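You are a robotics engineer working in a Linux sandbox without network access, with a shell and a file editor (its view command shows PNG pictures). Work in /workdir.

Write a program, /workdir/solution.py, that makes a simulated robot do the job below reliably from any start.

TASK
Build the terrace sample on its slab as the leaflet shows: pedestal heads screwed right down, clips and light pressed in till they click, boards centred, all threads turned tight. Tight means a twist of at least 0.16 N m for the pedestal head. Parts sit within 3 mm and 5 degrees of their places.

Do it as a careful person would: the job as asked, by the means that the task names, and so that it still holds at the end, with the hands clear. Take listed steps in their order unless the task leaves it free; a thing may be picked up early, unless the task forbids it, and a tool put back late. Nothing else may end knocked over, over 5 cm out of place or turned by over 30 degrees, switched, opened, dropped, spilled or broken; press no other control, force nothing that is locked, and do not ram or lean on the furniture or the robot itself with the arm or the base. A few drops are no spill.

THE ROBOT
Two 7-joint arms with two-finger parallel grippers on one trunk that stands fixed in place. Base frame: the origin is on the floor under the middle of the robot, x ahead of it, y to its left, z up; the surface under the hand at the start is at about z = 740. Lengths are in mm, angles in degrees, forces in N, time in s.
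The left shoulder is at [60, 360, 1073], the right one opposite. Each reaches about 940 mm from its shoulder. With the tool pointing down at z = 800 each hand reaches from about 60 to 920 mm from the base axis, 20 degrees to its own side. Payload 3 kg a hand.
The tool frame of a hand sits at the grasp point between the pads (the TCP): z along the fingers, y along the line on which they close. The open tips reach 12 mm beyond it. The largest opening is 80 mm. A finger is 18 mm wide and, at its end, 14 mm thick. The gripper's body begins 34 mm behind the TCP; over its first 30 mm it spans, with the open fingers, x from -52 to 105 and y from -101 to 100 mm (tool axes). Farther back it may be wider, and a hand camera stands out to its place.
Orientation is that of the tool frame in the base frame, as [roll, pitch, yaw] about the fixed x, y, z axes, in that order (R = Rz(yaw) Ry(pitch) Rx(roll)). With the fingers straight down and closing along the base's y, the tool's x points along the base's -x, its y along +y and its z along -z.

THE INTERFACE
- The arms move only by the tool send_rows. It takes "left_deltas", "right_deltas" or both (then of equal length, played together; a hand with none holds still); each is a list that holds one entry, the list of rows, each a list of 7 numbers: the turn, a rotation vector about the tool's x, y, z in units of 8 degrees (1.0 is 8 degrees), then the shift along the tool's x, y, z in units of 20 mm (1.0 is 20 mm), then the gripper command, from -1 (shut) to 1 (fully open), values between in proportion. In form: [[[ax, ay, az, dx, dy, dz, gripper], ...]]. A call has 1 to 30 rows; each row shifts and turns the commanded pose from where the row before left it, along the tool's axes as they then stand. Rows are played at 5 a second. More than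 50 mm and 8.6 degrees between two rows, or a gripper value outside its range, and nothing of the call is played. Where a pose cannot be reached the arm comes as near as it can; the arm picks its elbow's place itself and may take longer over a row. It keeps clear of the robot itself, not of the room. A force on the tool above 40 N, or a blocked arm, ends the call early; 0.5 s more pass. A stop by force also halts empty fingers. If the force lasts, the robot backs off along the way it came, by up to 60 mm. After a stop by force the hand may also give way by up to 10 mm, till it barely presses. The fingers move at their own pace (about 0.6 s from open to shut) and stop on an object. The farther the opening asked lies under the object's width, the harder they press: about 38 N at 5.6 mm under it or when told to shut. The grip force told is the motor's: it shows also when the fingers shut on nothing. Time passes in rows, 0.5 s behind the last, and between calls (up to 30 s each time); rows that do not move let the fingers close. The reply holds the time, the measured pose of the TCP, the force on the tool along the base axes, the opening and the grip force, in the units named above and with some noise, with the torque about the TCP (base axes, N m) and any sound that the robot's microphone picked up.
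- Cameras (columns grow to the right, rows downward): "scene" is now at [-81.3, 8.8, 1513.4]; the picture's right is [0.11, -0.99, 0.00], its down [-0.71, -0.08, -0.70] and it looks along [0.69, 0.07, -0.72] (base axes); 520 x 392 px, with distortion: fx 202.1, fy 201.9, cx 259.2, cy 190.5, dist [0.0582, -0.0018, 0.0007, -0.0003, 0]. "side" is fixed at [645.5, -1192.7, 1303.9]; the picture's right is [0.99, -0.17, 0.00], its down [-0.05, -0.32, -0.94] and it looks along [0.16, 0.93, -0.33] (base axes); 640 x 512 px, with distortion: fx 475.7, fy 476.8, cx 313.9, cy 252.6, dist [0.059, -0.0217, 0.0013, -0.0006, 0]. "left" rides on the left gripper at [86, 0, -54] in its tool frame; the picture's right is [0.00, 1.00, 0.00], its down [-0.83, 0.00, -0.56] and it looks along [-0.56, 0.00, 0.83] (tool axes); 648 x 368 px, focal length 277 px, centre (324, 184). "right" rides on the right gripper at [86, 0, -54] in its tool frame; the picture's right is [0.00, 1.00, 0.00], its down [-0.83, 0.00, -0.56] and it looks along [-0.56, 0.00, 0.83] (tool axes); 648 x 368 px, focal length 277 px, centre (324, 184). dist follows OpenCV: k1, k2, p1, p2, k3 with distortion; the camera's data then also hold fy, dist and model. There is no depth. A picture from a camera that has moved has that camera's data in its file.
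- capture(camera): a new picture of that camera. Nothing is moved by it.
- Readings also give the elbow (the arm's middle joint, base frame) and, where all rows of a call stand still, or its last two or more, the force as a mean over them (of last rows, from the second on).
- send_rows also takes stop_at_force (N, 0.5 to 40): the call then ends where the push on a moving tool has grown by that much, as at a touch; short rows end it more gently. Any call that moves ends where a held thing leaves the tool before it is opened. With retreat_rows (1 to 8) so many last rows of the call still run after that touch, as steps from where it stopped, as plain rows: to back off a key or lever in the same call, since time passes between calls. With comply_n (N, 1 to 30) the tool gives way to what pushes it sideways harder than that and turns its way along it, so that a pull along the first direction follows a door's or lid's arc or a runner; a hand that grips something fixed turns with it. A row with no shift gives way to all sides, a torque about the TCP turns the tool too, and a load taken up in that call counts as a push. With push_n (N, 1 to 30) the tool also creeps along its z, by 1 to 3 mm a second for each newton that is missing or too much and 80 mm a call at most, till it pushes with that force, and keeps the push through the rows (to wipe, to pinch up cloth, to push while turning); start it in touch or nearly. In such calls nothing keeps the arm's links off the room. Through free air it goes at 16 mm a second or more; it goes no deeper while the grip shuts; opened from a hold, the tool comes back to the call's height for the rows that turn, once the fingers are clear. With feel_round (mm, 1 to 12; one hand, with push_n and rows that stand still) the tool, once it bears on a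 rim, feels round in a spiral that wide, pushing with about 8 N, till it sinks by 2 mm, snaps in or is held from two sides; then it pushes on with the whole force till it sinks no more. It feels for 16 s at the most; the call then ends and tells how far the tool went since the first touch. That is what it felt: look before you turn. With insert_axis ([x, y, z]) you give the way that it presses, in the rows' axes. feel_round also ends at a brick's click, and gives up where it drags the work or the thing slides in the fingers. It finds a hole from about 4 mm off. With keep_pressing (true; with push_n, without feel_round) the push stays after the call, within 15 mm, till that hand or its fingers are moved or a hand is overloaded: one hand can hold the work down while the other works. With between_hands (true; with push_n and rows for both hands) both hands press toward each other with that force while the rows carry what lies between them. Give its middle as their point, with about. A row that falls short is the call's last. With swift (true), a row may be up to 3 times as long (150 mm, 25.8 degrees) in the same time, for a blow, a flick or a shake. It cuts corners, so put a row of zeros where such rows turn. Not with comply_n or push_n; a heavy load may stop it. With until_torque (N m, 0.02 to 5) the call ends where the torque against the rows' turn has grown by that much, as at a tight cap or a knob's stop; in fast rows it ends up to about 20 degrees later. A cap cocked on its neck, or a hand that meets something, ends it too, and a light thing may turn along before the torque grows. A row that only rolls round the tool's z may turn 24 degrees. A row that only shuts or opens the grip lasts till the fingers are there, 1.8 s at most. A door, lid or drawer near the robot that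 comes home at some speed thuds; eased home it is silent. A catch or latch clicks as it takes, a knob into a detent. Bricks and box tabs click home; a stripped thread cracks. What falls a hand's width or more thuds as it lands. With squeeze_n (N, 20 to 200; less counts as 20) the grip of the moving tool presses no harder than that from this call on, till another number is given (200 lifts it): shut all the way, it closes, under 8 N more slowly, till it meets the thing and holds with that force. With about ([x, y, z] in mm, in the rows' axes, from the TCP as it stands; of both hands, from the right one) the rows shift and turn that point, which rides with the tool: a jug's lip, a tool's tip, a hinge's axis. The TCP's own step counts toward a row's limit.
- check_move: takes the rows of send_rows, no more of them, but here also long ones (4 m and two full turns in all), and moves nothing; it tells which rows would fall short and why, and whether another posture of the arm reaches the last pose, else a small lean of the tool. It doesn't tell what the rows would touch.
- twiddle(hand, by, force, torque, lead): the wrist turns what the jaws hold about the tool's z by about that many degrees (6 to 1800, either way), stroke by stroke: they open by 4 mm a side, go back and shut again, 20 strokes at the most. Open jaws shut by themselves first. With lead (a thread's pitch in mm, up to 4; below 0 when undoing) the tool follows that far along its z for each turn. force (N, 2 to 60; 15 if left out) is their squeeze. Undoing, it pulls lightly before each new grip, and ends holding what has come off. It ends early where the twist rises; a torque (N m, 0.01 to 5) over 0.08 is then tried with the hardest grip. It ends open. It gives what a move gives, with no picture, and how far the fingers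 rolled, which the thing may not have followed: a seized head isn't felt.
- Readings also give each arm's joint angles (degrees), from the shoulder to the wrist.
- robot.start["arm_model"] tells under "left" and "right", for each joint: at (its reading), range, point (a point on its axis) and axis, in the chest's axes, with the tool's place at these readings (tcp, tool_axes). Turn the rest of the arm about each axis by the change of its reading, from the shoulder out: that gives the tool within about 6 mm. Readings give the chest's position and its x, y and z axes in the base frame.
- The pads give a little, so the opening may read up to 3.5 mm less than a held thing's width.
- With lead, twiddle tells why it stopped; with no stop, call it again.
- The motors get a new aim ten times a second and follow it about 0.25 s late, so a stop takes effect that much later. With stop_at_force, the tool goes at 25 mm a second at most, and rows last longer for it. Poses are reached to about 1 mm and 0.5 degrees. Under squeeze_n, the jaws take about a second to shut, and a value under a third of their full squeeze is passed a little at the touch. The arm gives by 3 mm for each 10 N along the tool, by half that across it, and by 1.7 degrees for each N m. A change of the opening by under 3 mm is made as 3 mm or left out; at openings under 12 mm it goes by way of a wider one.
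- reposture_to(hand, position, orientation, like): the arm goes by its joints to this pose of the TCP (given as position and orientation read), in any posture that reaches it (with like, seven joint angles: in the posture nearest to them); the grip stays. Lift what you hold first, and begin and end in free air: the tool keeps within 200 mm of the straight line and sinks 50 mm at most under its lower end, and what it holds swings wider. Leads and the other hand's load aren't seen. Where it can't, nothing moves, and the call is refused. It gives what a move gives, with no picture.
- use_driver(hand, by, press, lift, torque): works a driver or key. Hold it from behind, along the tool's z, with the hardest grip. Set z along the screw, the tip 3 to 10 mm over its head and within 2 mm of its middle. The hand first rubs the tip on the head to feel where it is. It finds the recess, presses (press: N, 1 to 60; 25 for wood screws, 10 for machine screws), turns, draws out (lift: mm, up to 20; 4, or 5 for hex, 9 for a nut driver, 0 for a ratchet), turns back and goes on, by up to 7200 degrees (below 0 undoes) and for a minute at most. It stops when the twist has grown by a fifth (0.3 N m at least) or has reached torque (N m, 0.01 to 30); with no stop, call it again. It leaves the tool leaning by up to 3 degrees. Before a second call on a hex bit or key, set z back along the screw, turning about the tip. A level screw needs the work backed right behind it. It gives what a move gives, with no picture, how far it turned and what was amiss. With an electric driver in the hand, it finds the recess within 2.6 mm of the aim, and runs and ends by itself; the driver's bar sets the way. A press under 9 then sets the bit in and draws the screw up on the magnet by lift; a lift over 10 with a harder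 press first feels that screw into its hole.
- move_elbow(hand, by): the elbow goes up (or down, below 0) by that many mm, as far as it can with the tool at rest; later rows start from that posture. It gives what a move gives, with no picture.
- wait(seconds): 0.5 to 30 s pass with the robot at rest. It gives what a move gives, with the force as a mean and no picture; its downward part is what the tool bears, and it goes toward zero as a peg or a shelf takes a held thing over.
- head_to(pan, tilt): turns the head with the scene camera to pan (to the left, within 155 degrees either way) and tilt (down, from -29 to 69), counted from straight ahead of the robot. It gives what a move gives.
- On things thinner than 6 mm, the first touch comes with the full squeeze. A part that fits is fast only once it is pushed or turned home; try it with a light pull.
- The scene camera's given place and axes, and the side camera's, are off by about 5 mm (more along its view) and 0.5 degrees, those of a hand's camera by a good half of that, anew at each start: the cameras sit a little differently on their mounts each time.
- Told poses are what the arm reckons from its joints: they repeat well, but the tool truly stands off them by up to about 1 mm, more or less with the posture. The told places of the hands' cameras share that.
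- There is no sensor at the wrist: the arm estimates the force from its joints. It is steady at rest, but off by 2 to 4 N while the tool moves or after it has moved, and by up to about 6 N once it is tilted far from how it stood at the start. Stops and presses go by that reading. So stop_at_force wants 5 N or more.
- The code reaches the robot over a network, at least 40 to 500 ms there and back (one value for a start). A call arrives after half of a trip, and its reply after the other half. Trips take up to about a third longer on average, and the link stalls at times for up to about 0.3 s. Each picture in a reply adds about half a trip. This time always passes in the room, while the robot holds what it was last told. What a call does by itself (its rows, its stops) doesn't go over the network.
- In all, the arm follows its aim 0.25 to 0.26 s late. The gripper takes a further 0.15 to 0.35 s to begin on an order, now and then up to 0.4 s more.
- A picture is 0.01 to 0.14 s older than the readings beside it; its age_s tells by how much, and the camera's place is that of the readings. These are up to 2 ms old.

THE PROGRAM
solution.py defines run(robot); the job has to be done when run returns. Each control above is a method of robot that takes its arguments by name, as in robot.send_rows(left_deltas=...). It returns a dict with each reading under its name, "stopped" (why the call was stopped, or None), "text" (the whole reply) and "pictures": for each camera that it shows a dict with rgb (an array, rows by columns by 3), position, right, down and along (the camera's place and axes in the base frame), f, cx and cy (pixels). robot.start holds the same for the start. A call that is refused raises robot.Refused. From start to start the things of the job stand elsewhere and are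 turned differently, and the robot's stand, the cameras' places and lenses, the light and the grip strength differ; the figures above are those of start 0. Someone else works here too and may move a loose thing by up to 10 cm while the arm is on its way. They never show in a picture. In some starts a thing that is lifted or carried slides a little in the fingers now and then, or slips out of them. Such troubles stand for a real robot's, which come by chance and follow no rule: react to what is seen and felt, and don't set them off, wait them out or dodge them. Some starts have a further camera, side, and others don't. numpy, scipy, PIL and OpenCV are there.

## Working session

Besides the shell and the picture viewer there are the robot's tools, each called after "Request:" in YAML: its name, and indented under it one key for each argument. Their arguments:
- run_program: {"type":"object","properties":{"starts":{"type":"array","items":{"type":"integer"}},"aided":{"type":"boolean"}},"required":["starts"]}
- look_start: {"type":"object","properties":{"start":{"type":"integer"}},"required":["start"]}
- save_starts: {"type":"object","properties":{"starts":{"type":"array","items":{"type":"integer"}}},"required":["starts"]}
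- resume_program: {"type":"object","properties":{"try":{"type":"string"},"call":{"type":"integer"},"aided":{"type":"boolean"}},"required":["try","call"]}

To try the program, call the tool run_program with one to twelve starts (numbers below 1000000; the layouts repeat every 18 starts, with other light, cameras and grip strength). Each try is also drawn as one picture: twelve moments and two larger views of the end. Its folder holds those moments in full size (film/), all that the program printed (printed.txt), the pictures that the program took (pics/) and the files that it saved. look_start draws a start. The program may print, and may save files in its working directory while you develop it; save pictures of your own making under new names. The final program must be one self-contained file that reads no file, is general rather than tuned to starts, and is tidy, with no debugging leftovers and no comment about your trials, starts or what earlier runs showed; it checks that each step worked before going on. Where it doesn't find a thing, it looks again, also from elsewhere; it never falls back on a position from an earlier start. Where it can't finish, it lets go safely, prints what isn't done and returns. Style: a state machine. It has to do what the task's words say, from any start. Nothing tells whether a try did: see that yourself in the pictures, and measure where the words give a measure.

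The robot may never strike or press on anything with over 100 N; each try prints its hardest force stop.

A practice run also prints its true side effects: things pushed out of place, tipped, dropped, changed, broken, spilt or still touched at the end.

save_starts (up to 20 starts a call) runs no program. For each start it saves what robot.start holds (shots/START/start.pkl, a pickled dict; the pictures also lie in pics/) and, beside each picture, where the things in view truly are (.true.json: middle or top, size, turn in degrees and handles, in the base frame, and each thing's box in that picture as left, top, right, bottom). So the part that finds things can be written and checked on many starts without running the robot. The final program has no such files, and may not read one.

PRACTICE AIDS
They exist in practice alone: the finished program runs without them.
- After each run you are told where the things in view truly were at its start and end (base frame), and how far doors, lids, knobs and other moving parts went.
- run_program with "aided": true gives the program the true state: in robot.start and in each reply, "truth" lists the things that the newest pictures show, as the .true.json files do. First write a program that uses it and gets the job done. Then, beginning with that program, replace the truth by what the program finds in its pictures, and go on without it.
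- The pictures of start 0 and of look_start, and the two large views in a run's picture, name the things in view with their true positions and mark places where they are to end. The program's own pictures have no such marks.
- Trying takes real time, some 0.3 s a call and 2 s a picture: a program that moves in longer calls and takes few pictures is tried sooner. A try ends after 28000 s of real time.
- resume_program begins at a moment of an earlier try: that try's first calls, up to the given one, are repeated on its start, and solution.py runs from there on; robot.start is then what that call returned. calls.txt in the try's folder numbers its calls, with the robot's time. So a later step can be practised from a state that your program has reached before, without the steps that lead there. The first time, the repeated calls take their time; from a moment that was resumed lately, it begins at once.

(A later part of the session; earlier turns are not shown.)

```bash
cd /workdir && python3 dev/build.py dev && cat dev/build.py && cat dev/p6_job.py
```

```text
/workdir/solution.py 2113 lines
import os, sys, glob, pickle, zlib, base64
# build.py final | dev [STOP expression] | resume RUN CALL STATE [STOP expression]
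src = ''.join(open(f).read() for f in sorted(glob.glob('/workdir/dev/p[0-9]_*.py')))
mode = sys.argv[1]; out = '/workdir/solution.py'
if mode != 'final':
    resume = None; rest = sys.argv[2:]
    if mode == 'resume':
        saves = pickle.load(open(f'/workdir/runs/{rest[0]}/saves.pkl', 'rb')); key = int(rest[1]), rest[2]
        resume = base64.b64encode(zlib.compress(pickle.dumps((*key, saves[key])))).decode(); rest = rest[3:]
    src += open('/workdir/dev/w_log.py').read() + f'\nDROPS = {os.environ.get("DROPS", "{}")}\nRESUME = {resume!r}\nSTOP = lambda job, state: {rest[0] if rest else False}\n'
    if mode == 'mock': out = '/workdir/tmp/mock_solution.py'
open(out, 'w').write(src); print(out, len(src.splitlines()), 'lines')


# ---------------------------------------------------------------- the job

HOVER = 70.0            # how high over its place a part is held for a last look
CLEARANCE = 22.0        # between a travelling hand or its load and the things under it
HELD_FAST = 16.0        # N: a part that takes more to lift is caught on something
PRESS_LIMIT = 33.0      # N
PITCH, STROKE = 4.0, 250.0
TIGHT = 0.45            # N m: well over what is asked, as the reading is noisy
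CENTRED = 0.9           # mm
PATIENCE = 14           # how often a state may be entered for one seat


class State(Enum):
    FIND_SLAB = auto()
    CALIBRATE = auto()
    SURVEY = auto()
    DRAW_SLAB = auto()
    CHOOSE = auto()
    SEARCH = auto()
    FIND_FALLEN = auto()
    DRAG = auto()
    SIGHT = auto()
    GRASP = auto()
    CARRY = auto()
    TURN_OVER = auto()
    LOWER = auto()
    PRESS = auto()
    RELEASE = auto()
    SCREW = auto()
    PUSH = auto()
    CHECK = auto()
    RETURN_SLAB = auto()
    CENTRE = auto()
    RECOVER = auto()
    GIVE_UP = auto()
    PARK = auto()
    DONE = auto()


class Job:
    """The state machine. Each state is the method of its name, which returns the next state or raises Trouble."""

    def __init__(self, robot):
        self.link = Link(robot)
        self.arms = [Arm(self.link, side) for side in ("left", "right")]
        self.world = World()
        self.seats = leaflet_steps()
        self.stage = State.FIND_SLAB    # where to go on after a setback
        self.seat = self.plan = None    # the seat being filled, and how
        self.vacated = []               # (kind, place) of the parts taken so far
        self.lost = None                # the part that fell, where it was last known to be
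        self.visits = Counter()         # of each state, for each seat
        self.shot = None                # the newest picture

    def run(self):
        state = State.FIND_SLAB
        while state is not State.DONE:
            state = self.step(state)

    def step(self, state):
        ending = state in (State.GIVE_UP, State.PARK)
        self.visits[state, self.seat] += 1
        if self.visits[state, self.seat] > PATIENCE and not ending:
            return State.GIVE_UP
        try:
            return getattr(self, state.name.lower())()
        except Trouble as trouble:
            print(f"{state.name}: {trouble}")
            if ending:
                return State.PARK if state is State.GIVE_UP else State.DONE
            self.visits[State.RECOVER, self.seat] += trouble.weight - 1
            return State.RECOVER

    # ------------------------------------------------------------ moves and looks that several states share

    def parking(self, arm):
        return pose((450, 480 * arm.sign, 1000), DOWN)

    def travel(self, arm, goal, rest=0, land=True):
        """Bring a hand to a pose, over everything that lies between. If it isn't to land, it stays that high."""
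        ceiling = self.world.ceiling(arm.aim[:3, 3], goal[:3, 3]) + CLEARANCE

        def lack(tool):
            lowest = lowest_point(tool, arm.opening)
            if arm.load:
                lowest = min(lowest, apply(tool @ arm.load.local, arm.load.kind.skin)[:, 2].min())
            return max(0.0, ceiling - lowest)

        ends = [shift(z=lack(tool)) @ tool for tool in (arm.aim, goal)]
        dip = int(max(map(lack, arm.line(*ends, 45))))      # a leaning hand may reach lower while it turns
        arm.move(*(shift(z=dip) @ end for end in ends), *[goal] * land, rest=rest)

    def make_room_for(self, arm):
        for other in self.arms:
            if other is not arm and norm((other.aim - self.parking(other))[:3, 3]) > 10:
                self.travel(other, self.parking(other))

    def unwind(self, arm):
        """Bring an empty hand to where the upper arm stands upright, and take the plain posture there."""
        self.travel(arm, pose((560, 450 * arm.sign, 1000), DOWN))
        arm.unwind()

    def viewpoint(self, arm, point, distance, axes):
        """From where to look at a point: farther off if the hand has no room at that distance. None if from nowhere."""
        for further in range(0, 200, 25):
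            tool = arm.view(point, distance + further, axes)
            if tool is None or self.world.room(tool, arm.opening, self.world.obstacles()) > 10:
                return tool
        return None

    def look(self, arm, point, distance, axes=None):
        tool = self.viewpoint(arm, point, distance, arm.facing(point) if axes is None else axes)
        if tool is None:
            raise Trouble(f"the {arm.side} camera can't get a view of {np.round(point)}")
        self.make_room_for(arm)
        self.travel(arm, tool, rest=2)
        if abs(arm.read("joint angles")[2]) > WOUND_UP and not arm.load:
            self.unwind(arm)
            self.travel(arm, tool, rest=2)
        self.shot = arm.shoot()
        return self.shot

    def nearer_arm(self, point):
        return min(self.arms, key=lambda arm: norm(point - arm.shoulder))

    def overviews(self):
        """Pictures of the table, from several places and in several turns."""
        for x, y, distance, yaw in ((730, -270, 370, 90), (730, 370, 370, -90), (690, 40, 330, 30), (600, -230, 250, 0),
                                    (840, -290, 280, 60), (840, 380, 280, -60), (690, -470, 330, 0), (690, 90, 300, -100)):
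            point = np.array([x, y, self.world.table])
            yield self.look(self.nearer_arm(point), point, distance, turn("z", yaw) @ DOWN)

    def look_round(self, point, distance):
        """Pictures of a point from three sides, or from those of them that the hand gets to."""
        arm = self.nearer_arm(point)
        views = [arm.facing(point, yaw * arm.sign) for yaw in (85, -5, -95)]
        views = [axes for axes in views if self.viewpoint(arm, point, distance, axes) is not None]
        return [self.look(arm, point, distance, axes) for axes in views]

    def find_slab_again(self, arm):
        """Bring the slab's pose up to date from the newest picture, or else from a wider view."""
        if not self.world.track(self.shot) and not self.world.track(self.look(arm, self.world.slab.middle, 330)):
            raise Trouble("the slab can't be made out")

    def lose(self, part, how):
        """Note that a part has to be found anew, and return the trouble to raise."""
        part.pass_to(None)
        self.lost = part
        self.world.parts = [other for other in self.world.parts if other is not part]
        return Trouble(f"the {part.kind.name} {how}")

    def place_of(self, seat):
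        return (seat.on.part if seat.on else self.world.slab).pose @ seat.local

    @property
    def goal(self):
        return self.place_of(self.seat) if self.plan.resting_place is None else self.plan.resting_place

    # ------------------------------------------------------------ getting ready

    def find_slab(self):
        first = [arm.shoot(self.link.robot.start["pictures"][arm.side]) for arm in self.arms]
        for shot in itertools.chain(first, self.overviews()):
            for place in spot(shot, SLAB, TABLE_Z)[:2]:
                result = fit([shot], Part(SLAB, place), [], (8, 8, 0.5, 0, 0, 3))
                if result.good and result.count > 60:
                    self.world.slab = Part(SLAB, result.pose)
                    self.world.parts = [self.world.slab]
                    return State.CALIBRATE
        raise Trouble("the slab isn't to be seen")

    def calibrate(self):
        """Find how each camera truly sits on its hand, from three views of the slab."""
        slab = self.world.slab
        for arm, height_slack in zip(self.arms, (0.6, 0.3)):
            arm.mount = np.eye(4)
            shots = [self.look(arm, slab.middle, distance, arm.facing(slab.at, yaw * arm.sign, lean))
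                     for yaw, lean, distance in ((60, 10, 230), (0, 15, 300), (-60, 0, 220))]
            result = fit(shots, slab, [], (8, 8, height_slack, 0, 0, 2), 12, mount_slack=(3, 3, 4, 0.6, 0.6, 0.6))
            if result.share < 0.65:
                raise Trouble("the views of the slab don't agree")
            slab.pose, arm.mount = result.pose, result.mount
        self.world.table, self.world.slab_home = slab.at[2], slab.pose
        return State.SURVEY

    def survey(self):
        """Look over the table. Both joists are sought longest, as each has its own seat."""
        self.stage = State.SURVEY
        for number, shot in enumerate(self.overviews(), 1):
            self.world.scan(shot, *(LOOSE_KINDS if number <= 2 else self.missing_kinds()))
            if not any(kind is JOIST or number < 4 for kind in self.missing_kinds()):
                break
        return State.DRAW_SLAB

    def studs_in_reach(self, slab_place, spare):
        hold = HEAD.holds[0].tool(HEAD.opening)
        points = [(slab_place @ seat.local @ hold)[:3, 3] for seat in self.seats if seat.kind is HEAD]
        return all(max(arm.spare_reach(pose(point, arm.facing(point))) for arm in self.arms) > spare for point in points)

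    def together(self, way, rows, **options):
        """Shift both hands alike. Tells whether the move was stopped."""
        shifts = [pose(np.multiply(way, row / rows)) for row in range(1, rows + 1)]
        deltas = {f"{arm.side}_deltas": arm.rows([step @ arm.aim for step in shifts]) for arm in self.arms}
        stopped = self.link.send(**deltas, **options)
        if stopped:
            for arm in self.arms:
                arm.aim = arm.pose
        return bool(stopped)

    def draw_slab(self):
        """Draw the slab nearer by its two front pedestals, till an upright hand reaches every stud."""
        self.stage, slab = State.DRAW_SLAB, self.world.slab
        if self.studs_in_reach(slab.pose, 4):
            return State.CHOOSE
        pull = next((mm for mm in range(10, 130, 5) if self.studs_in_reach(shift(-mm) @ slab.pose, 10)), 130)
        for arm in self.arms:
            over = slab.pose @ flat(-88, 80 * arm.sign, 90, -90 * arm.sign) @ pose(axes=DOWN)
            arm.opening = 58
            self.travel(arm, shift(y=120 * arm.sign, z=30) @ over)
            arm.move(over, rest=1)
        if self.together((0, 0, -47), 8, stop_at_force=TOUCH + 3):
            raise Trouble("a finger met a pedestal")
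        for arm in self.arms:
            arm.opening = 0
        self.together((0, 0, 0), 4, squeeze_n=200)
        held = all(abs(arm.width - 41.5) < 4 for arm in self.arms)
        if held:
            self.together((-pull, 0, 0), pull // 5)
            slab.pose = shift(-pull) @ slab.pose
        for arm in self.arms:
            arm.opening = 58
        self.together((0, 0, 0), 4)
        self.together((0, 0, 60), 3)
        self.look(self.arms[1], slab.middle, 260)
        self.find_slab_again(self.arms[1])
        if not self.studs_in_reach(slab.pose, 4):
            raise Trouble("the slab didn't follow")
        return State.CHOOSE

    # ------------------------------------------------------------ fetching a part

    def choose(self):
        """Pick the next seat, and the part, hand and hold for it."""
        self.stage, self.plan = State.CHOOSE, None
        self.seat = next((seat for seat in self.seats if seat.part is None), None)
        if self.seat is None:
            return State.RETURN_SLAB
        parts, goal = self.candidates(), self.place_of(self.seat)
        if not parts:
            return State.SEARCH
        dropped = [part for part in parts if part is self.lost]
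        self.plan = best_plan(self.world, self.arms, dropped, goal) or best_plan(self.world, self.arms, parts, goal)
        if self.plan is None and self.seat.kind is not JOIST:
            self.plan = self.relay_plan(parts, goal)
        hemmed_in = self.plan and len(self.plan.part.misses) >= 2 and self.plan.room(self.world) < 3
        return State.SIGHT if self.plan and not hemmed_in else State.DRAG

    def candidates(self):
        """The parts that may fill the seat. A joist goes to the seat on its own side, which an upright hand reaches."""
        parts = sorted(self.world.loose(self.seat.kind), key=lambda part: norm(part.at - self.place_of(self.seat)[:3, 3]))
        return parts[:1] if self.seat.kind is JOIST else parts

    def resting_places(self, part):
        """Free places where a part can be put down: on the slab's middle, or where something was taken from."""
        kind, points = part.kind, self.world.obstacles(part)
        places = [self.world.slab.pose @ shift(z=SLAB_TOP)] if kind in (HEAD, PAD) else []
        places += [place for taken, place in self.vacated if taken is kind]
        for place in places:
            if not Part(kind, place).covers(points[points[:, 2] > place[2, 3] + 3], 4).any():
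                yield place
        spots = [place[:3, 3] for _, place in self.vacated if place[2, 3] < self.world.table + 3 and tilt(place) < 1]
        spots = [spot for spot in spots if np.hypot(*(points - spot)[:, :2].T).min() > kind.size[0] + 20]
        slants = (0,) if kind.period else kind.tilts * part.fallen
        for slant, spot, yaw in itertools.product(slants, spots[:8], range(0, 360, 45)):
            axes = turn("z", yaw) @ turn("y", slant)
            yield pose(spot - UP * (kind.skin @ axes[2]).min(), axes)

    def relay_plan(self, parts, goal):
        """Where a part can't be brought to its seat in one go: a plan to put it down where it can be taken better."""
        for part in parts:
            for place in self.resting_places(part):
                if best_plan(self.world, self.arms, [Part(part.kind, place)], goal):
                    plan = best_plan(self.world, self.arms, [part], place)
                    if plan:
                        plan.resting_place = place
                        return plan
        return None

    def search(self):
        world, kind = self.world, self.seat.kind
        for shot in self.overviews():
            world.review(shot, world.loose(*LOOSE_KINDS))
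            world.scan(shot, *self.missing_kinds())
            if world.loose(kind):
                return State.CHOOSE
< truncated lines 311-524 >
...that is held upside down to the other hand, which takes it from the opposite side."""
        plan, giver, part = self.plan, self.plan.arm, self.plan.part
        kind, hold = part.kind, Hold(max(3, plan.hold.height))
        free = taker = next(arm for arm in self.arms if arm is not giver)
        self.unwind(taker)
        self.travel(giver, pose(self.world.slab.at + 250 * UP, turn("x", -90 * giver.sign) @ DOWN), rest=2)
        actual = part.pose if plan.by_stem else kind.turned_over(part.pose)
        actual = min((actual @ spin("z", angle) for angle in kind.turns), key=lambda place: place[:3, 0] @ giver.aim[:3, 0])
        taker.opening = min(80, kind.opening + 16)
        tool = actual @ hold.tool(taker.opening) @ shift(0 if plan.by_stem else 30 + part.local[0, 3])
        try:
            self.travel(taker, tool @ shift(z=-70))
            if taker.approach(tool @ shift(z=-35), tool, step=5):
                raise Trouble(f"a finger met the {kind.name}")
            taker.grip(0)
            if abs(taker.width - kind.width) > 3.5:
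                raise Trouble(f"the jaws didn't close on the {kind.name}")
            part.pass_to(taker)
            part.pose, taker.load, giver.load = actual, part, None
            plan.arm, plan.hold, plan.resting_place, free = taker, hold, None, giver
        finally:
            free.grip(80)
            free.move(free.aim @ shift(z=-70), step=18)
            self.make_room_for(plan.arm)
        return State.CARRY

    def lower(self):
        """Let the part down till it bears, wriggling it off any rim. After a setback, try a little to each side too."""
        arm, kind = self.plan.arm, self.plan.part.kind
        tool, rise = self.home_tool()
        seated = self.plan.resting_place is None
        deepest, enough = tool[2, 3] + rise - 3, tool[2, 3] + max(rise, seated * kind.rest) + 2
        self.link.snaps = 0
        arm.move(shift(z=kind.entry + 35) @ tool, step=30)
        for x, y in ((0, 0), (2.5, 0), (-2.5, 0), (0, 2.5), (0, -2.5))[:5 if self.plan.setbacks else 1]:
            aimed = pose(tool[:3, :3] @ (x, y, 0) * (1, 1, 0)) @ tool
            arm.approach(shift(z=kind.entry + 8) @ aimed, shift(z=rise - 3) @ aimed, step=3)
            if seated and not self.link.snaps and arm.pose[2, 3] > enough:
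                arm.wriggle()
                arm.move(shift(z=min(0, deepest - arm.aim[2, 3])) @ arm.aim, step=2.5, stop_at_force=TOUCH - 2)
            if self.link.snaps or arm.pose[2, 3] < enough:
                return State.PRESS if kind.stem and seated and not rise else State.RELEASE
            if arm.move(shift(z=kind.entry + 14) @ aimed, step=5, stop_at_force=HELD_FAST):
                break
        raise Trouble(f"the {kind.name} doesn't go into its place")

    def press_down(self, arm):
        """Press till a click. Under load the hand drifts away from its shoulder, so it is steered against that."""
        inward = -turn("z", arm.bearing(arm.pose[:3, 3]))[:, 0]
        for _ in range(12):
            force = arm.read("force") - arm.free_force
            if self.link.snaps or force[2] > PRESS_LIMIT:
                break
            arm.move(pose(2.5 * (0.15 * inward - UP) + 0.08 * force * (1, 1, 0)) @ arm.aim)
        arm.move(arm.pose, step=8)

    def press(self):
        self.press_down(self.plan.arm)
        return State.RELEASE

    def release(self):
        """Ease the hand up a little, so that the fingertips don't scrape as they open, and let go."""
        arm, part = self.plan.arm, self.plan.part
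        seated = self.plan.resting_place is None
        self.plan.fast = part.kind.stem > 0 and self.link.snaps > 0
        arm.move(shift(z=max(0.0, (arm.pose - arm.aim)[2, 3]) + 0.8) @ arm.aim)
        arm.load = None
        part.pass_to(self.world.slab if seated else None)
        arm.grip(part.kind.opening)
        if seated and part.kind is HEAD:
            return State.SCREW
        part.pose = self.goal @ spin("z", self.plan.turn)
        arm.move(arm.aim @ shift(z=-35), step=18)
        return State.CHECK if seated else State.CHOOSE

    def screw(self):
        """Turn the head down stroke by stroke, with a grip so light that it slips before the slab would turn."""
        arm, head = self.plan.arm, self.plan.part
        lowest = (self.goal @ HEAD.holds[0].tool(HEAD.opening))[:3, 3]
        height = max(0.0, head.at[2] - self.goal[2, 3])
        reach = {hand: hand.spare_reach(pose(lowest, hand.facing(lowest))) for hand in self.arms}
        if reach[arm] < min(3, max(reach.values())):
            arm.move(arm.aim @ shift(z=-55), step=18)
            arm = self.plan.arm = max(reach, key=reach.get)
            self.make_room_for(arm)
        at_head = norm(arm.aim[:3, 3] - lowest - height * UP) < 15
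        upright = pose(lowest + height * UP, turn("z", arm.angles(arm.aim)[0]) @ DOWN if at_head else arm.facing(lowest))
        arm.opening = HEAD.opening
        if not at_head:
            self.travel(arm, shift(z=60) @ upright)
            if arm.approach(shift(z=45) @ upright, upright, step=5):
                raise Trouble("a finger met the head")
        arm.move(upright)
        if tilt(arm.pose) < 177:
            raise Trouble("the hand doesn't stand upright over the head")
        first_yaw = arm.middle_yaw(lowest) + STROKE / 2
        for _ in range(9):
            arm.roll(arm.angles(arm.aim)[0] - first_yaw)
            arm.grip(0, squeeze=20)
            if abs(arm.width - HEAD.width) > 3.5:
                raise Trouble("the jaws didn't close on the head")
            stopped = arm.roll(STROKE, min(height, PITCH * STROKE / 360), until_torque=TIGHT)
            self.plan.fast = stopped and first_yaw - arm.angles(arm.pose)[0] < 30
            height = max(0.0, arm.aim[2, 3] - lowest[2])
            arm.grip(HEAD.opening)
            if self.plan.fast:
                head.pose = self.goal
                arm.move(shift(z=55) @ arm.aim, step=18)
                return State.CHECK
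        raise Trouble("the head doesn't get tight")

    def push(self):
        """Press home, with the shut fingertips, a part that sits in its hole but wasn't heard to click."""
        arm, part = self.plan.arm, self.plan.part
        top = Part(TOUCH_POINT, pose(self.goal[:3, 3] + part.kind.size[2] * UP))
        plan = best_plan(self.world, [arm], [top], top.pose)
        if plan is None:
            raise Trouble(f"the {part.kind.name} is out of reach")
        arm.opening, self.link.snaps = 0, 0
        self.travel(arm, shift(z=35) @ plan.tool)
        met = arm.approach(shift(z=15) @ plan.tool, shift(z=-8) @ plan.tool, step=3)
        if met:
            self.press_down(arm)
        self.plan.fast = met and (self.link.snaps > 0 or arm.pose[2, 3] < plan.tool[2, 3] + 0.5)
        arm.move(shift(z=35) @ arm.aim, step=18)
        arm.opening, part.pose = part.kind.opening, self.goal
        if not self.plan.fast:
            raise self.lose(part, "doesn't go home")
        return State.CHECK

    def check(self):
        """See that the part sits where it belongs; if it doesn't seem to, look from another side as well."""
        world, arm, part = self.world, self.plan.arm, self.plan.part
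        kind = part.kind
        for aside in (0, 50):
            place = slid_toward(kind, self.goal, part.pose)
            axes = arm.aim[:3, :3] if kind.period and not aside else arm.facing(place[:3, 3], aside * arm.sign)
            self.look(arm, apply(place, (0, 0, kind.size[2] / 2)), kind.view, axes)
            self.find_slab_again(arm)
            place = slid_toward(kind, self.goal, part.pose) @ spin("z", self.plan.turn)
            result = world.find_over(self.shot, part, place)
            miss = misplacement(kind, place, result.pose)
            if result.good and norm(miss) < 2.3:
                break
        part.pose = result.pose
        if not result.good:
            raise self.lose(part, "isn't at its place")
        if norm(miss[:2]) < 2.5 and (kind is HEAD or kind.stem) and (miss[2] > 4 or not self.plan.fast):
            return State.SCREW if kind is HEAD else State.PUSH
        if norm(miss) > 2.3 and not self.plan.fast:
            part.pass_to(None)
            raise Trouble(f"the {kind.name} doesn't sit in its place")
        part.pose, self.seat.part = slid_toward(kind, place, result.pose), part
        self.lost = None
        world.refine(self.shot, part)
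        if kind in BOARDS:
            self.centre_board(self.seat)
        return State.CHOOSE

    def centre_board(self, seat):
        """Push a board along its clips till both ends stand out alike."""
        world, board = self.world, seat.part
        for attempt in range(4):
            result = fit([self.shot], board, world.parts, (5, 1, 0.3, 0, 0, 0.7), 10, riders=self.riders(seat))
            if not result.good:
                self.look_at_sample(self.arms[attempt % 2])
                continue
            self.shift_with_riders(seat, result.pose)
            place = self.place_of(seat)
            off = (inverse(place) @ board.pose)[0, 3]
            if abs(off) < CENTRED + 0.2 * attempt:
                return
            outward = place[:3, 0] * np.sign(off)
            end = place[:3, 3] + outward * (BOARD.size[0] + 9) + 20 * UP
            arm = self.nearer_arm(end)
            tool = pose(end, turn("z", heading(outward) + 180) @ DOWN)
            self.make_room_for(arm)
            arm.opening = 0
            beside = pose(outward * (abs(off) + 6)) @ tool
            self.travel(arm, shift(z=25) @ beside)
            if arm.move(beside, step=5, stop_at_force=TOUCH):
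                raise Trouble(f"a finger met the {board.kind.name}")
            arm.move(pose(2 * outward) @ tool, step=1.5, rest=1)
            arm.move(pose(outward * (outward @ (tool - arm.pose)[:3, 3])) @ arm.aim, step=1, rest=1)
            arm.move(beside, shift(z=40) @ beside, step=15)
            self.shift_with_riders(seat, pose(-abs(off) * outward) @ board.pose)
            arm.opening = BOARD.opening
            self.look_at_sample(arm)
        raise Trouble(f"the {board.kind.name} isn't centred")

    def look_at_sample(self, arm):
        """A picture that shows the ends of the boards together with the label and the front pedestals."""
        self.look(arm, self.world.slab.at + 40 * UP, 320)
        self.find_slab_again(arm)

    def riders(self, seat):
        return [other.part for other in self.seats if other.on is seat and other.part]

    def shift_with_riders(self, seat, place):
        change = place @ inverse(seat.part.pose)
        for part in (seat.part, *self.riders(seat)):
            part.pose = change @ part.pose

    # ------------------------------------------------------------ finishing

    def return_slab(self):
        """Push the slab back to about where it stood."""
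        self.stage, slab = State.RETURN_SLAB, self.world.slab
        way = (inverse(slab.pose) @ self.world.slab_home)[0, 3]
        if way < 30:
            return State.CENTRE
        arm = self.nearer_arm(slab.at)
        self.make_room_for(arm)
        behind = slab.pose @ pose((-SLAB.size[0] - 17, 0, 21.5), turn("y", -12) @ DOWN)
        ahead = slab.pose[:3, 0]
        arm.opening = 80
        self.travel(arm, pose(35 * UP - 25 * ahead) @ behind)
        if arm.move(behind, step=5, stop_at_force=TOUCH):
            raise Trouble("a finger met the slab")
        arm.move(pose((way - 5) * ahead) @ behind, step=3)
        arm.move(pose(15 * UP - 25 * ahead) @ arm.aim, step=10)
        slab.pose = pose((way - 15) * ahead) @ slab.pose
        self.look_at_sample(arm)
        if norm(slab.at - self.world.slab_home[:3, 3]) > 35:
            raise Trouble("the slab didn't go back")
        return State.CENTRE

    def centre(self):
        """A last look at the boards, which pressing in the light or pushing the slab may have shifted."""
        self.stage = State.CENTRE
        self.look_at_sample(self.nearer_arm(self.world.slab.at))
        for seat in self.seats:
            if seat.kind in BOARDS:
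                self.centre_board(seat)
        return State.PARK

    def may_have_clicked(self, part):
        """Whether a held part is so far in its hole that it could lift what it sits in."""
        off = part.at - self.place_of(self.seat)[:3, 3]
        return part.kind.stem and norm(off) < 15 and (self.link.snaps > 0 or off[2] < part.kind.rest + 2)

    def recover(self):
        """Get the hands free after a setback, and take up the step again."""
        self.link.call("wait", seconds=1)
        for arm in self.arms:
            arm.aim = arm.pose
            if arm.holds_load:
                if self.may_have_clicked(arm.load):
                    return State.RELEASE
                if not arm.move(shift(z=30) @ arm.aim, step=5, stop_at_force=HELD_FAST):
                    self.plan.setbacks += 1
                    if self.plan.setbacks >= 2:
                        self.plan.resting_place = self.way_back()
                        arm.load.misses.append(self.plan.hold)
                    return State.CARRY
                if norm(arm.load.at - self.goal[:3, 3]) < 15:
                    return State.RELEASE
                arm.load.pass_to(None)
            elif arm.load:
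                self.lose(arm.load, "fell")
            arm.load = None
            if arm.width > 5 and arm.opening < arm.width - 2:
                arm.grip(min(80, arm.width + 10))
            if arm.aim[2, 3] < self.world.table + 170:
                arm.move(arm.aim @ shift(z=-50), step=15)
        if self.lost and self.lost not in self.world.parts:
            return State.FIND_FALLEN
        unchecked = self.plan and self.plan.part.bearer is self.world.slab and self.seat.part is None
        return State.CHECK if unchecked else self.stage

    def give_up(self):
        """Tell what is left undone, and bring what is held back over the place that it came from."""
        left = [seat.kind.name for seat in self.seats if seat.part is None]
        print("Not done:", ", ".join(left) or "putting the slab back and the last centring of the boards")
        for arm in self.arms:
            arm.aim = arm.pose
            free = arm.holds_load and not self.may_have_clicked(arm.load)
            if free and not arm.move(shift(z=30) @ arm.aim, step=5, stop_at_force=HELD_FAST):
                self.plan.resting_place = self.way_back()
                self.travel(arm, shift(z=25) @ self.home_tool()[0])
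        return State.PARK

    def park(self):
        """Set down what is still held, and take the hands away."""
        for arm in self.arms:
            if arm.holds_load:
                arm.move(shift(z=self.world.table - 3 - arm.load.skin[:, 2].min()) @ arm.aim, step=4, stop_at_force=TOUCH)
            arm.load = None
            if arm.opening < arm.width - 2:
                arm.grip(min(80, arm.width + 10))
            self.travel(arm, self.parking(arm))
        return State.DONE


def run(robot):
    Job(robot).run()
```

Request:
run_program:
  starts: [288,281,292]
  aided: true

```text
start 288: the program ran to its end; ended at 1120 s after 637 calls; force stops 0; side effects: none; picture: runs/066_start288/film.png
truly, at the start (base frame, mm): pedestal slab middle [715.0, 59.0, 766.0], turned -94.0 degrees; joist pad middle [710.0, -287.0, 744.0], turned -82.0 degrees; joist pad middle [723.0, -404.0, 744.0], turned -89.0 degrees; joist pad middle [784.0, -301.0, 744.0], turned -86.0 degrees; joist pad middle [799.0, -401.0, 744.0], turned -116.0 degrees; aluminium joist middle [851.0, 347.0, 752.0], turned 4.0 degrees; aluminium joist middle [893.0, -253.0, 752.0], turned 15.0 degrees; reeded teak board middle [590.0, 362.0, 750.0], turned -90.0 degrees; drilled teak board middle [772.0, 385.0, 750.0], turned -88.0 degrees; reeded teak board middle [682.0, 361.0, 750.0], turned -96.0 degrees; pedestal head middle [704.0, -135.0, 766.0], turned -83.0 degrees; pedestal head middle [703.0, -211.0, 766.0], turned -85.0 degrees; pedestal head middle [791.0, -140.0, 766.0], turned -85.0 degrees; pedestal head middle [785.0, -213.0, 766.0], turned -90.0 degrees; board clip middle [563.0, -150.0, 754.0], turned -80.0 degrees; board clip middle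 [571.0, -197.0, 754.0], turned -80.0 degrees
truly, at the end (base frame, mm): pedestal slab middle [690.0, 59.0, 766.0], turned -95.0 degrees; joist pad middle [784.0, 131.0, 807.0], turned -41.0 degrees; joist pad middle [770.0, -29.0, 807.0], turned -67.0 degrees; joist pad middle [595.0, -13.0, 807.0], turned -61.0 degrees; joist pad middle [609.0, 147.0, 807.0], turned -61.0 degrees; aluminium joist middle [697.0, 140.0, 823.0], turned 85.0 degrees; aluminium joist middle [682.0, -21.0, 823.0], turned -95.0 degrees; reeded teak board middle [756.0, 54.0, 846.0], turned -95.0 degrees; drilled teak board middle [690.0, 60.0, 846.0], turned -95.0 degrees; reeded teak board middle [624.0, 65.0, 846.0], turned -95.0 degrees; pedestal head middle [785.0, 131.0, 804.0], turned -42.0 degrees; pedestal head middle [610.0, 147.0, 804.0], turned -45.0 degrees; pedestal head middle [595.0, -12.0, 804.0], turned -60.0 degrees; pedestal head middle [771.0, -28.0, 804.0], turned -66.0 degrees; board clip middle [631.0, 145.0, 837.0], turned -70.0 degrees; board clip middle [763.0, 134.0, 837.0], turned -35.0 degrees
160 log lines; last: [636] t1120 PARK>DONE cpu0.0
CARRY: the board left the fingers
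LOWER: the board doesn't go into its place

start 281: the program ran to its end; ended at 1054 s after 612 calls; force stops 0; side effects: none; picture: runs/066_start281/film.png
truly, at the start (base frame, mm): pedestal slab middle [744.0, 54.0, 766.0], turned -93.0 degrees; joist pad middle [696.0, -276.0, 744.0], turned -91.0 degrees; joist pad middle [643.0, -363.0, 744.0], turned -100.0 degrees; joist pad middle [715.0, -336.0, 744.0], turned -93.0 degrees; joist pad middle [782.0, -392.0, 744.0], turned -102.0 degrees; aluminium joist middle [852.0, 416.0, 752.0], turned -9.0 degrees; aluminium joist middle [855.0, -253.0, 752.0], turned 4.0 degrees; reeded teak board middle [570.0, 384.0, 750.0], turned -90.0 degrees; drilled teak board middle [763.0, 349.0, 750.0], turned -90.0 degrees; reeded teak board middle [661.0, 358.0, 750.0], turned -96.0 degrees; pedestal head middle [690.0, -134.0, 766.0], turned -99.0 degrees; pedestal head middle [709.0, -211.0, 766.0], turned -87.0 degrees; pedestal head middle [780.0, -143.0, 766.0], turned -84.0 degrees; pedestal head middle [785.0, -213.0, 766.0], turned -90.0 degrees; board clip middle [574.0, -135.0, 754.0], turned -96.0 degrees; board clip middle [569.0, -182.0, 754.0], turned -96.0 degrees
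truly, at the end (base frame, mm): pedestal slab middle [724.0, 50.0, 766.0], turned -94.0 degrees; joist pad middle [817.0, 123.0, 807.0], turned -46.0 degrees; joist pad middle [630.0, -22.0, 807.0], turned -45.0 degrees; joist pad middle [642.0, 136.0, 807.0], turned -52.0 degrees; joist pad middle [805.0, -36.0, 807.0], turned -76.0 degrees; aluminium joist middle [729.0, 129.0, 823.0], turned 86.0 degrees; aluminium joist middle [717.0, -28.0, 823.0], turned -94.0 degrees; reeded teak board middle [788.0, 46.0, 846.0], turned -94.0 degrees; drilled teak board middle [722.0, 50.0, 846.0], turned -94.0 degrees; reeded teak board middle [657.0, 55.0, 846.0], turned -94.0 degrees; pedestal head middle [818.0, 123.0, 804.0], turned -72.0 degrees; pedestal head middle [805.0, -36.0, 804.0], turned -61.0 degrees; pedestal head middle [642.0, 137.0, 804.0], turned -62.0 degrees; pedestal head middle [630.0, -23.0, 804.0], turned -47.0 degrees; board clip middle [795.0, 124.0, 837.0], turned -71.0 degrees; board clip middle [729.0, 129.0, 837.0], turned -71.0 degrees
155 log lines; last: [611] t1054 PARK>DONE cpu0.0
GRASP: the jaws didn't close on the pad
SIGHT: the pad isn't where it was

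start 292: the program ran to its end; ended at 1035 s after 610 calls; force stops 0; side effects: none; picture: runs/066_start292/film.png
truly, at the start (base frame, mm): pedestal slab middle [740.0, 82.0, 766.0], turned -87.0 degrees; joist pad middle [721.0, -293.0, 744.0], turned -93.0 degrees; joist pad middle [590.0, -385.0, 744.0], turned -94.0 degrees; joist pad middle [780.0, -290.0, 744.0], turned -90.0 degrees; joist pad middle [668.0, -392.0, 744.0], turned -84.0 degrees; aluminium joist middle [857.0, 349.0, 752.0], turned -8.0 degrees; aluminium joist middle [932.0, -217.0, 752.0], turned 16.0 degrees; reeded teak board middle [583.0, 406.0, 750.0], turned -92.0 degrees; drilled teak board middle [770.0, 370.0, 750.0], turned -90.0 degrees; reeded teak board middle [686.0, 389.0, 750.0], turned -89.0 degrees; pedestal head middle [702.0, -142.0, 766.0], turned -85.0 degrees; pedestal head middle [704.0, -220.0, 766.0], turned -98.0 degrees; pedestal head middle [787.0, -137.0, 766.0], turned -86.0 degrees; pedestal head middle [789.0, -223.0, 766.0], turned -94.0 degrees; board clip middle [571.0, -155.0, 754.0], turned -87.0 degrees; board clip middle [574.0, -203.0, 754.0], turned -87.0 degrees
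truly, at the end (base frame, mm): pedestal slab middle [725.0, 80.0, 766.0], turned -89.0 degrees; joist pad middle [636.0, 159.0, 807.0], turned -63.0 degrees; joist pad middle [638.0, 0.0, 807.0], turned -79.0 degrees; joist pad middle [812.0, 161.0, 807.0], turned -44.0 degrees; joist pad middle [813.0, 2.0, 807.0], turned -53.0 degrees; aluminium joist middle [724.0, 160.0, 823.0], turned 91.0 degrees; aluminium joist middle [725.0, 1.0, 823.0], turned -89.0 degrees; reeded teak board middle [658.0, 79.0, 846.0], turned -90.0 degrees; drilled teak board middle [724.0, 80.0, 846.0], turned -89.0 degrees; reeded teak board middle [790.0, 81.0, 846.0], turned -90.0 degrees; pedestal head middle [812.0, 161.0, 804.0], turned -54.0 degrees; pedestal head middle [636.0, 160.0, 804.0], turned -49.0 degrees; pedestal head middle [638.0, 0.0, 804.0], turned -43.0 degrees; pedestal head middle [814.0, 1.0, 804.0], turned -62.0 degrees; board clip middle [724.0, 160.0, 837.0], turned -71.0 degrees; board clip middle [659.0, 1.0, 837.0], turned -72.0 degrees
148 log lines; last: [609] t1035 PARK>DONE cpu0.0
```

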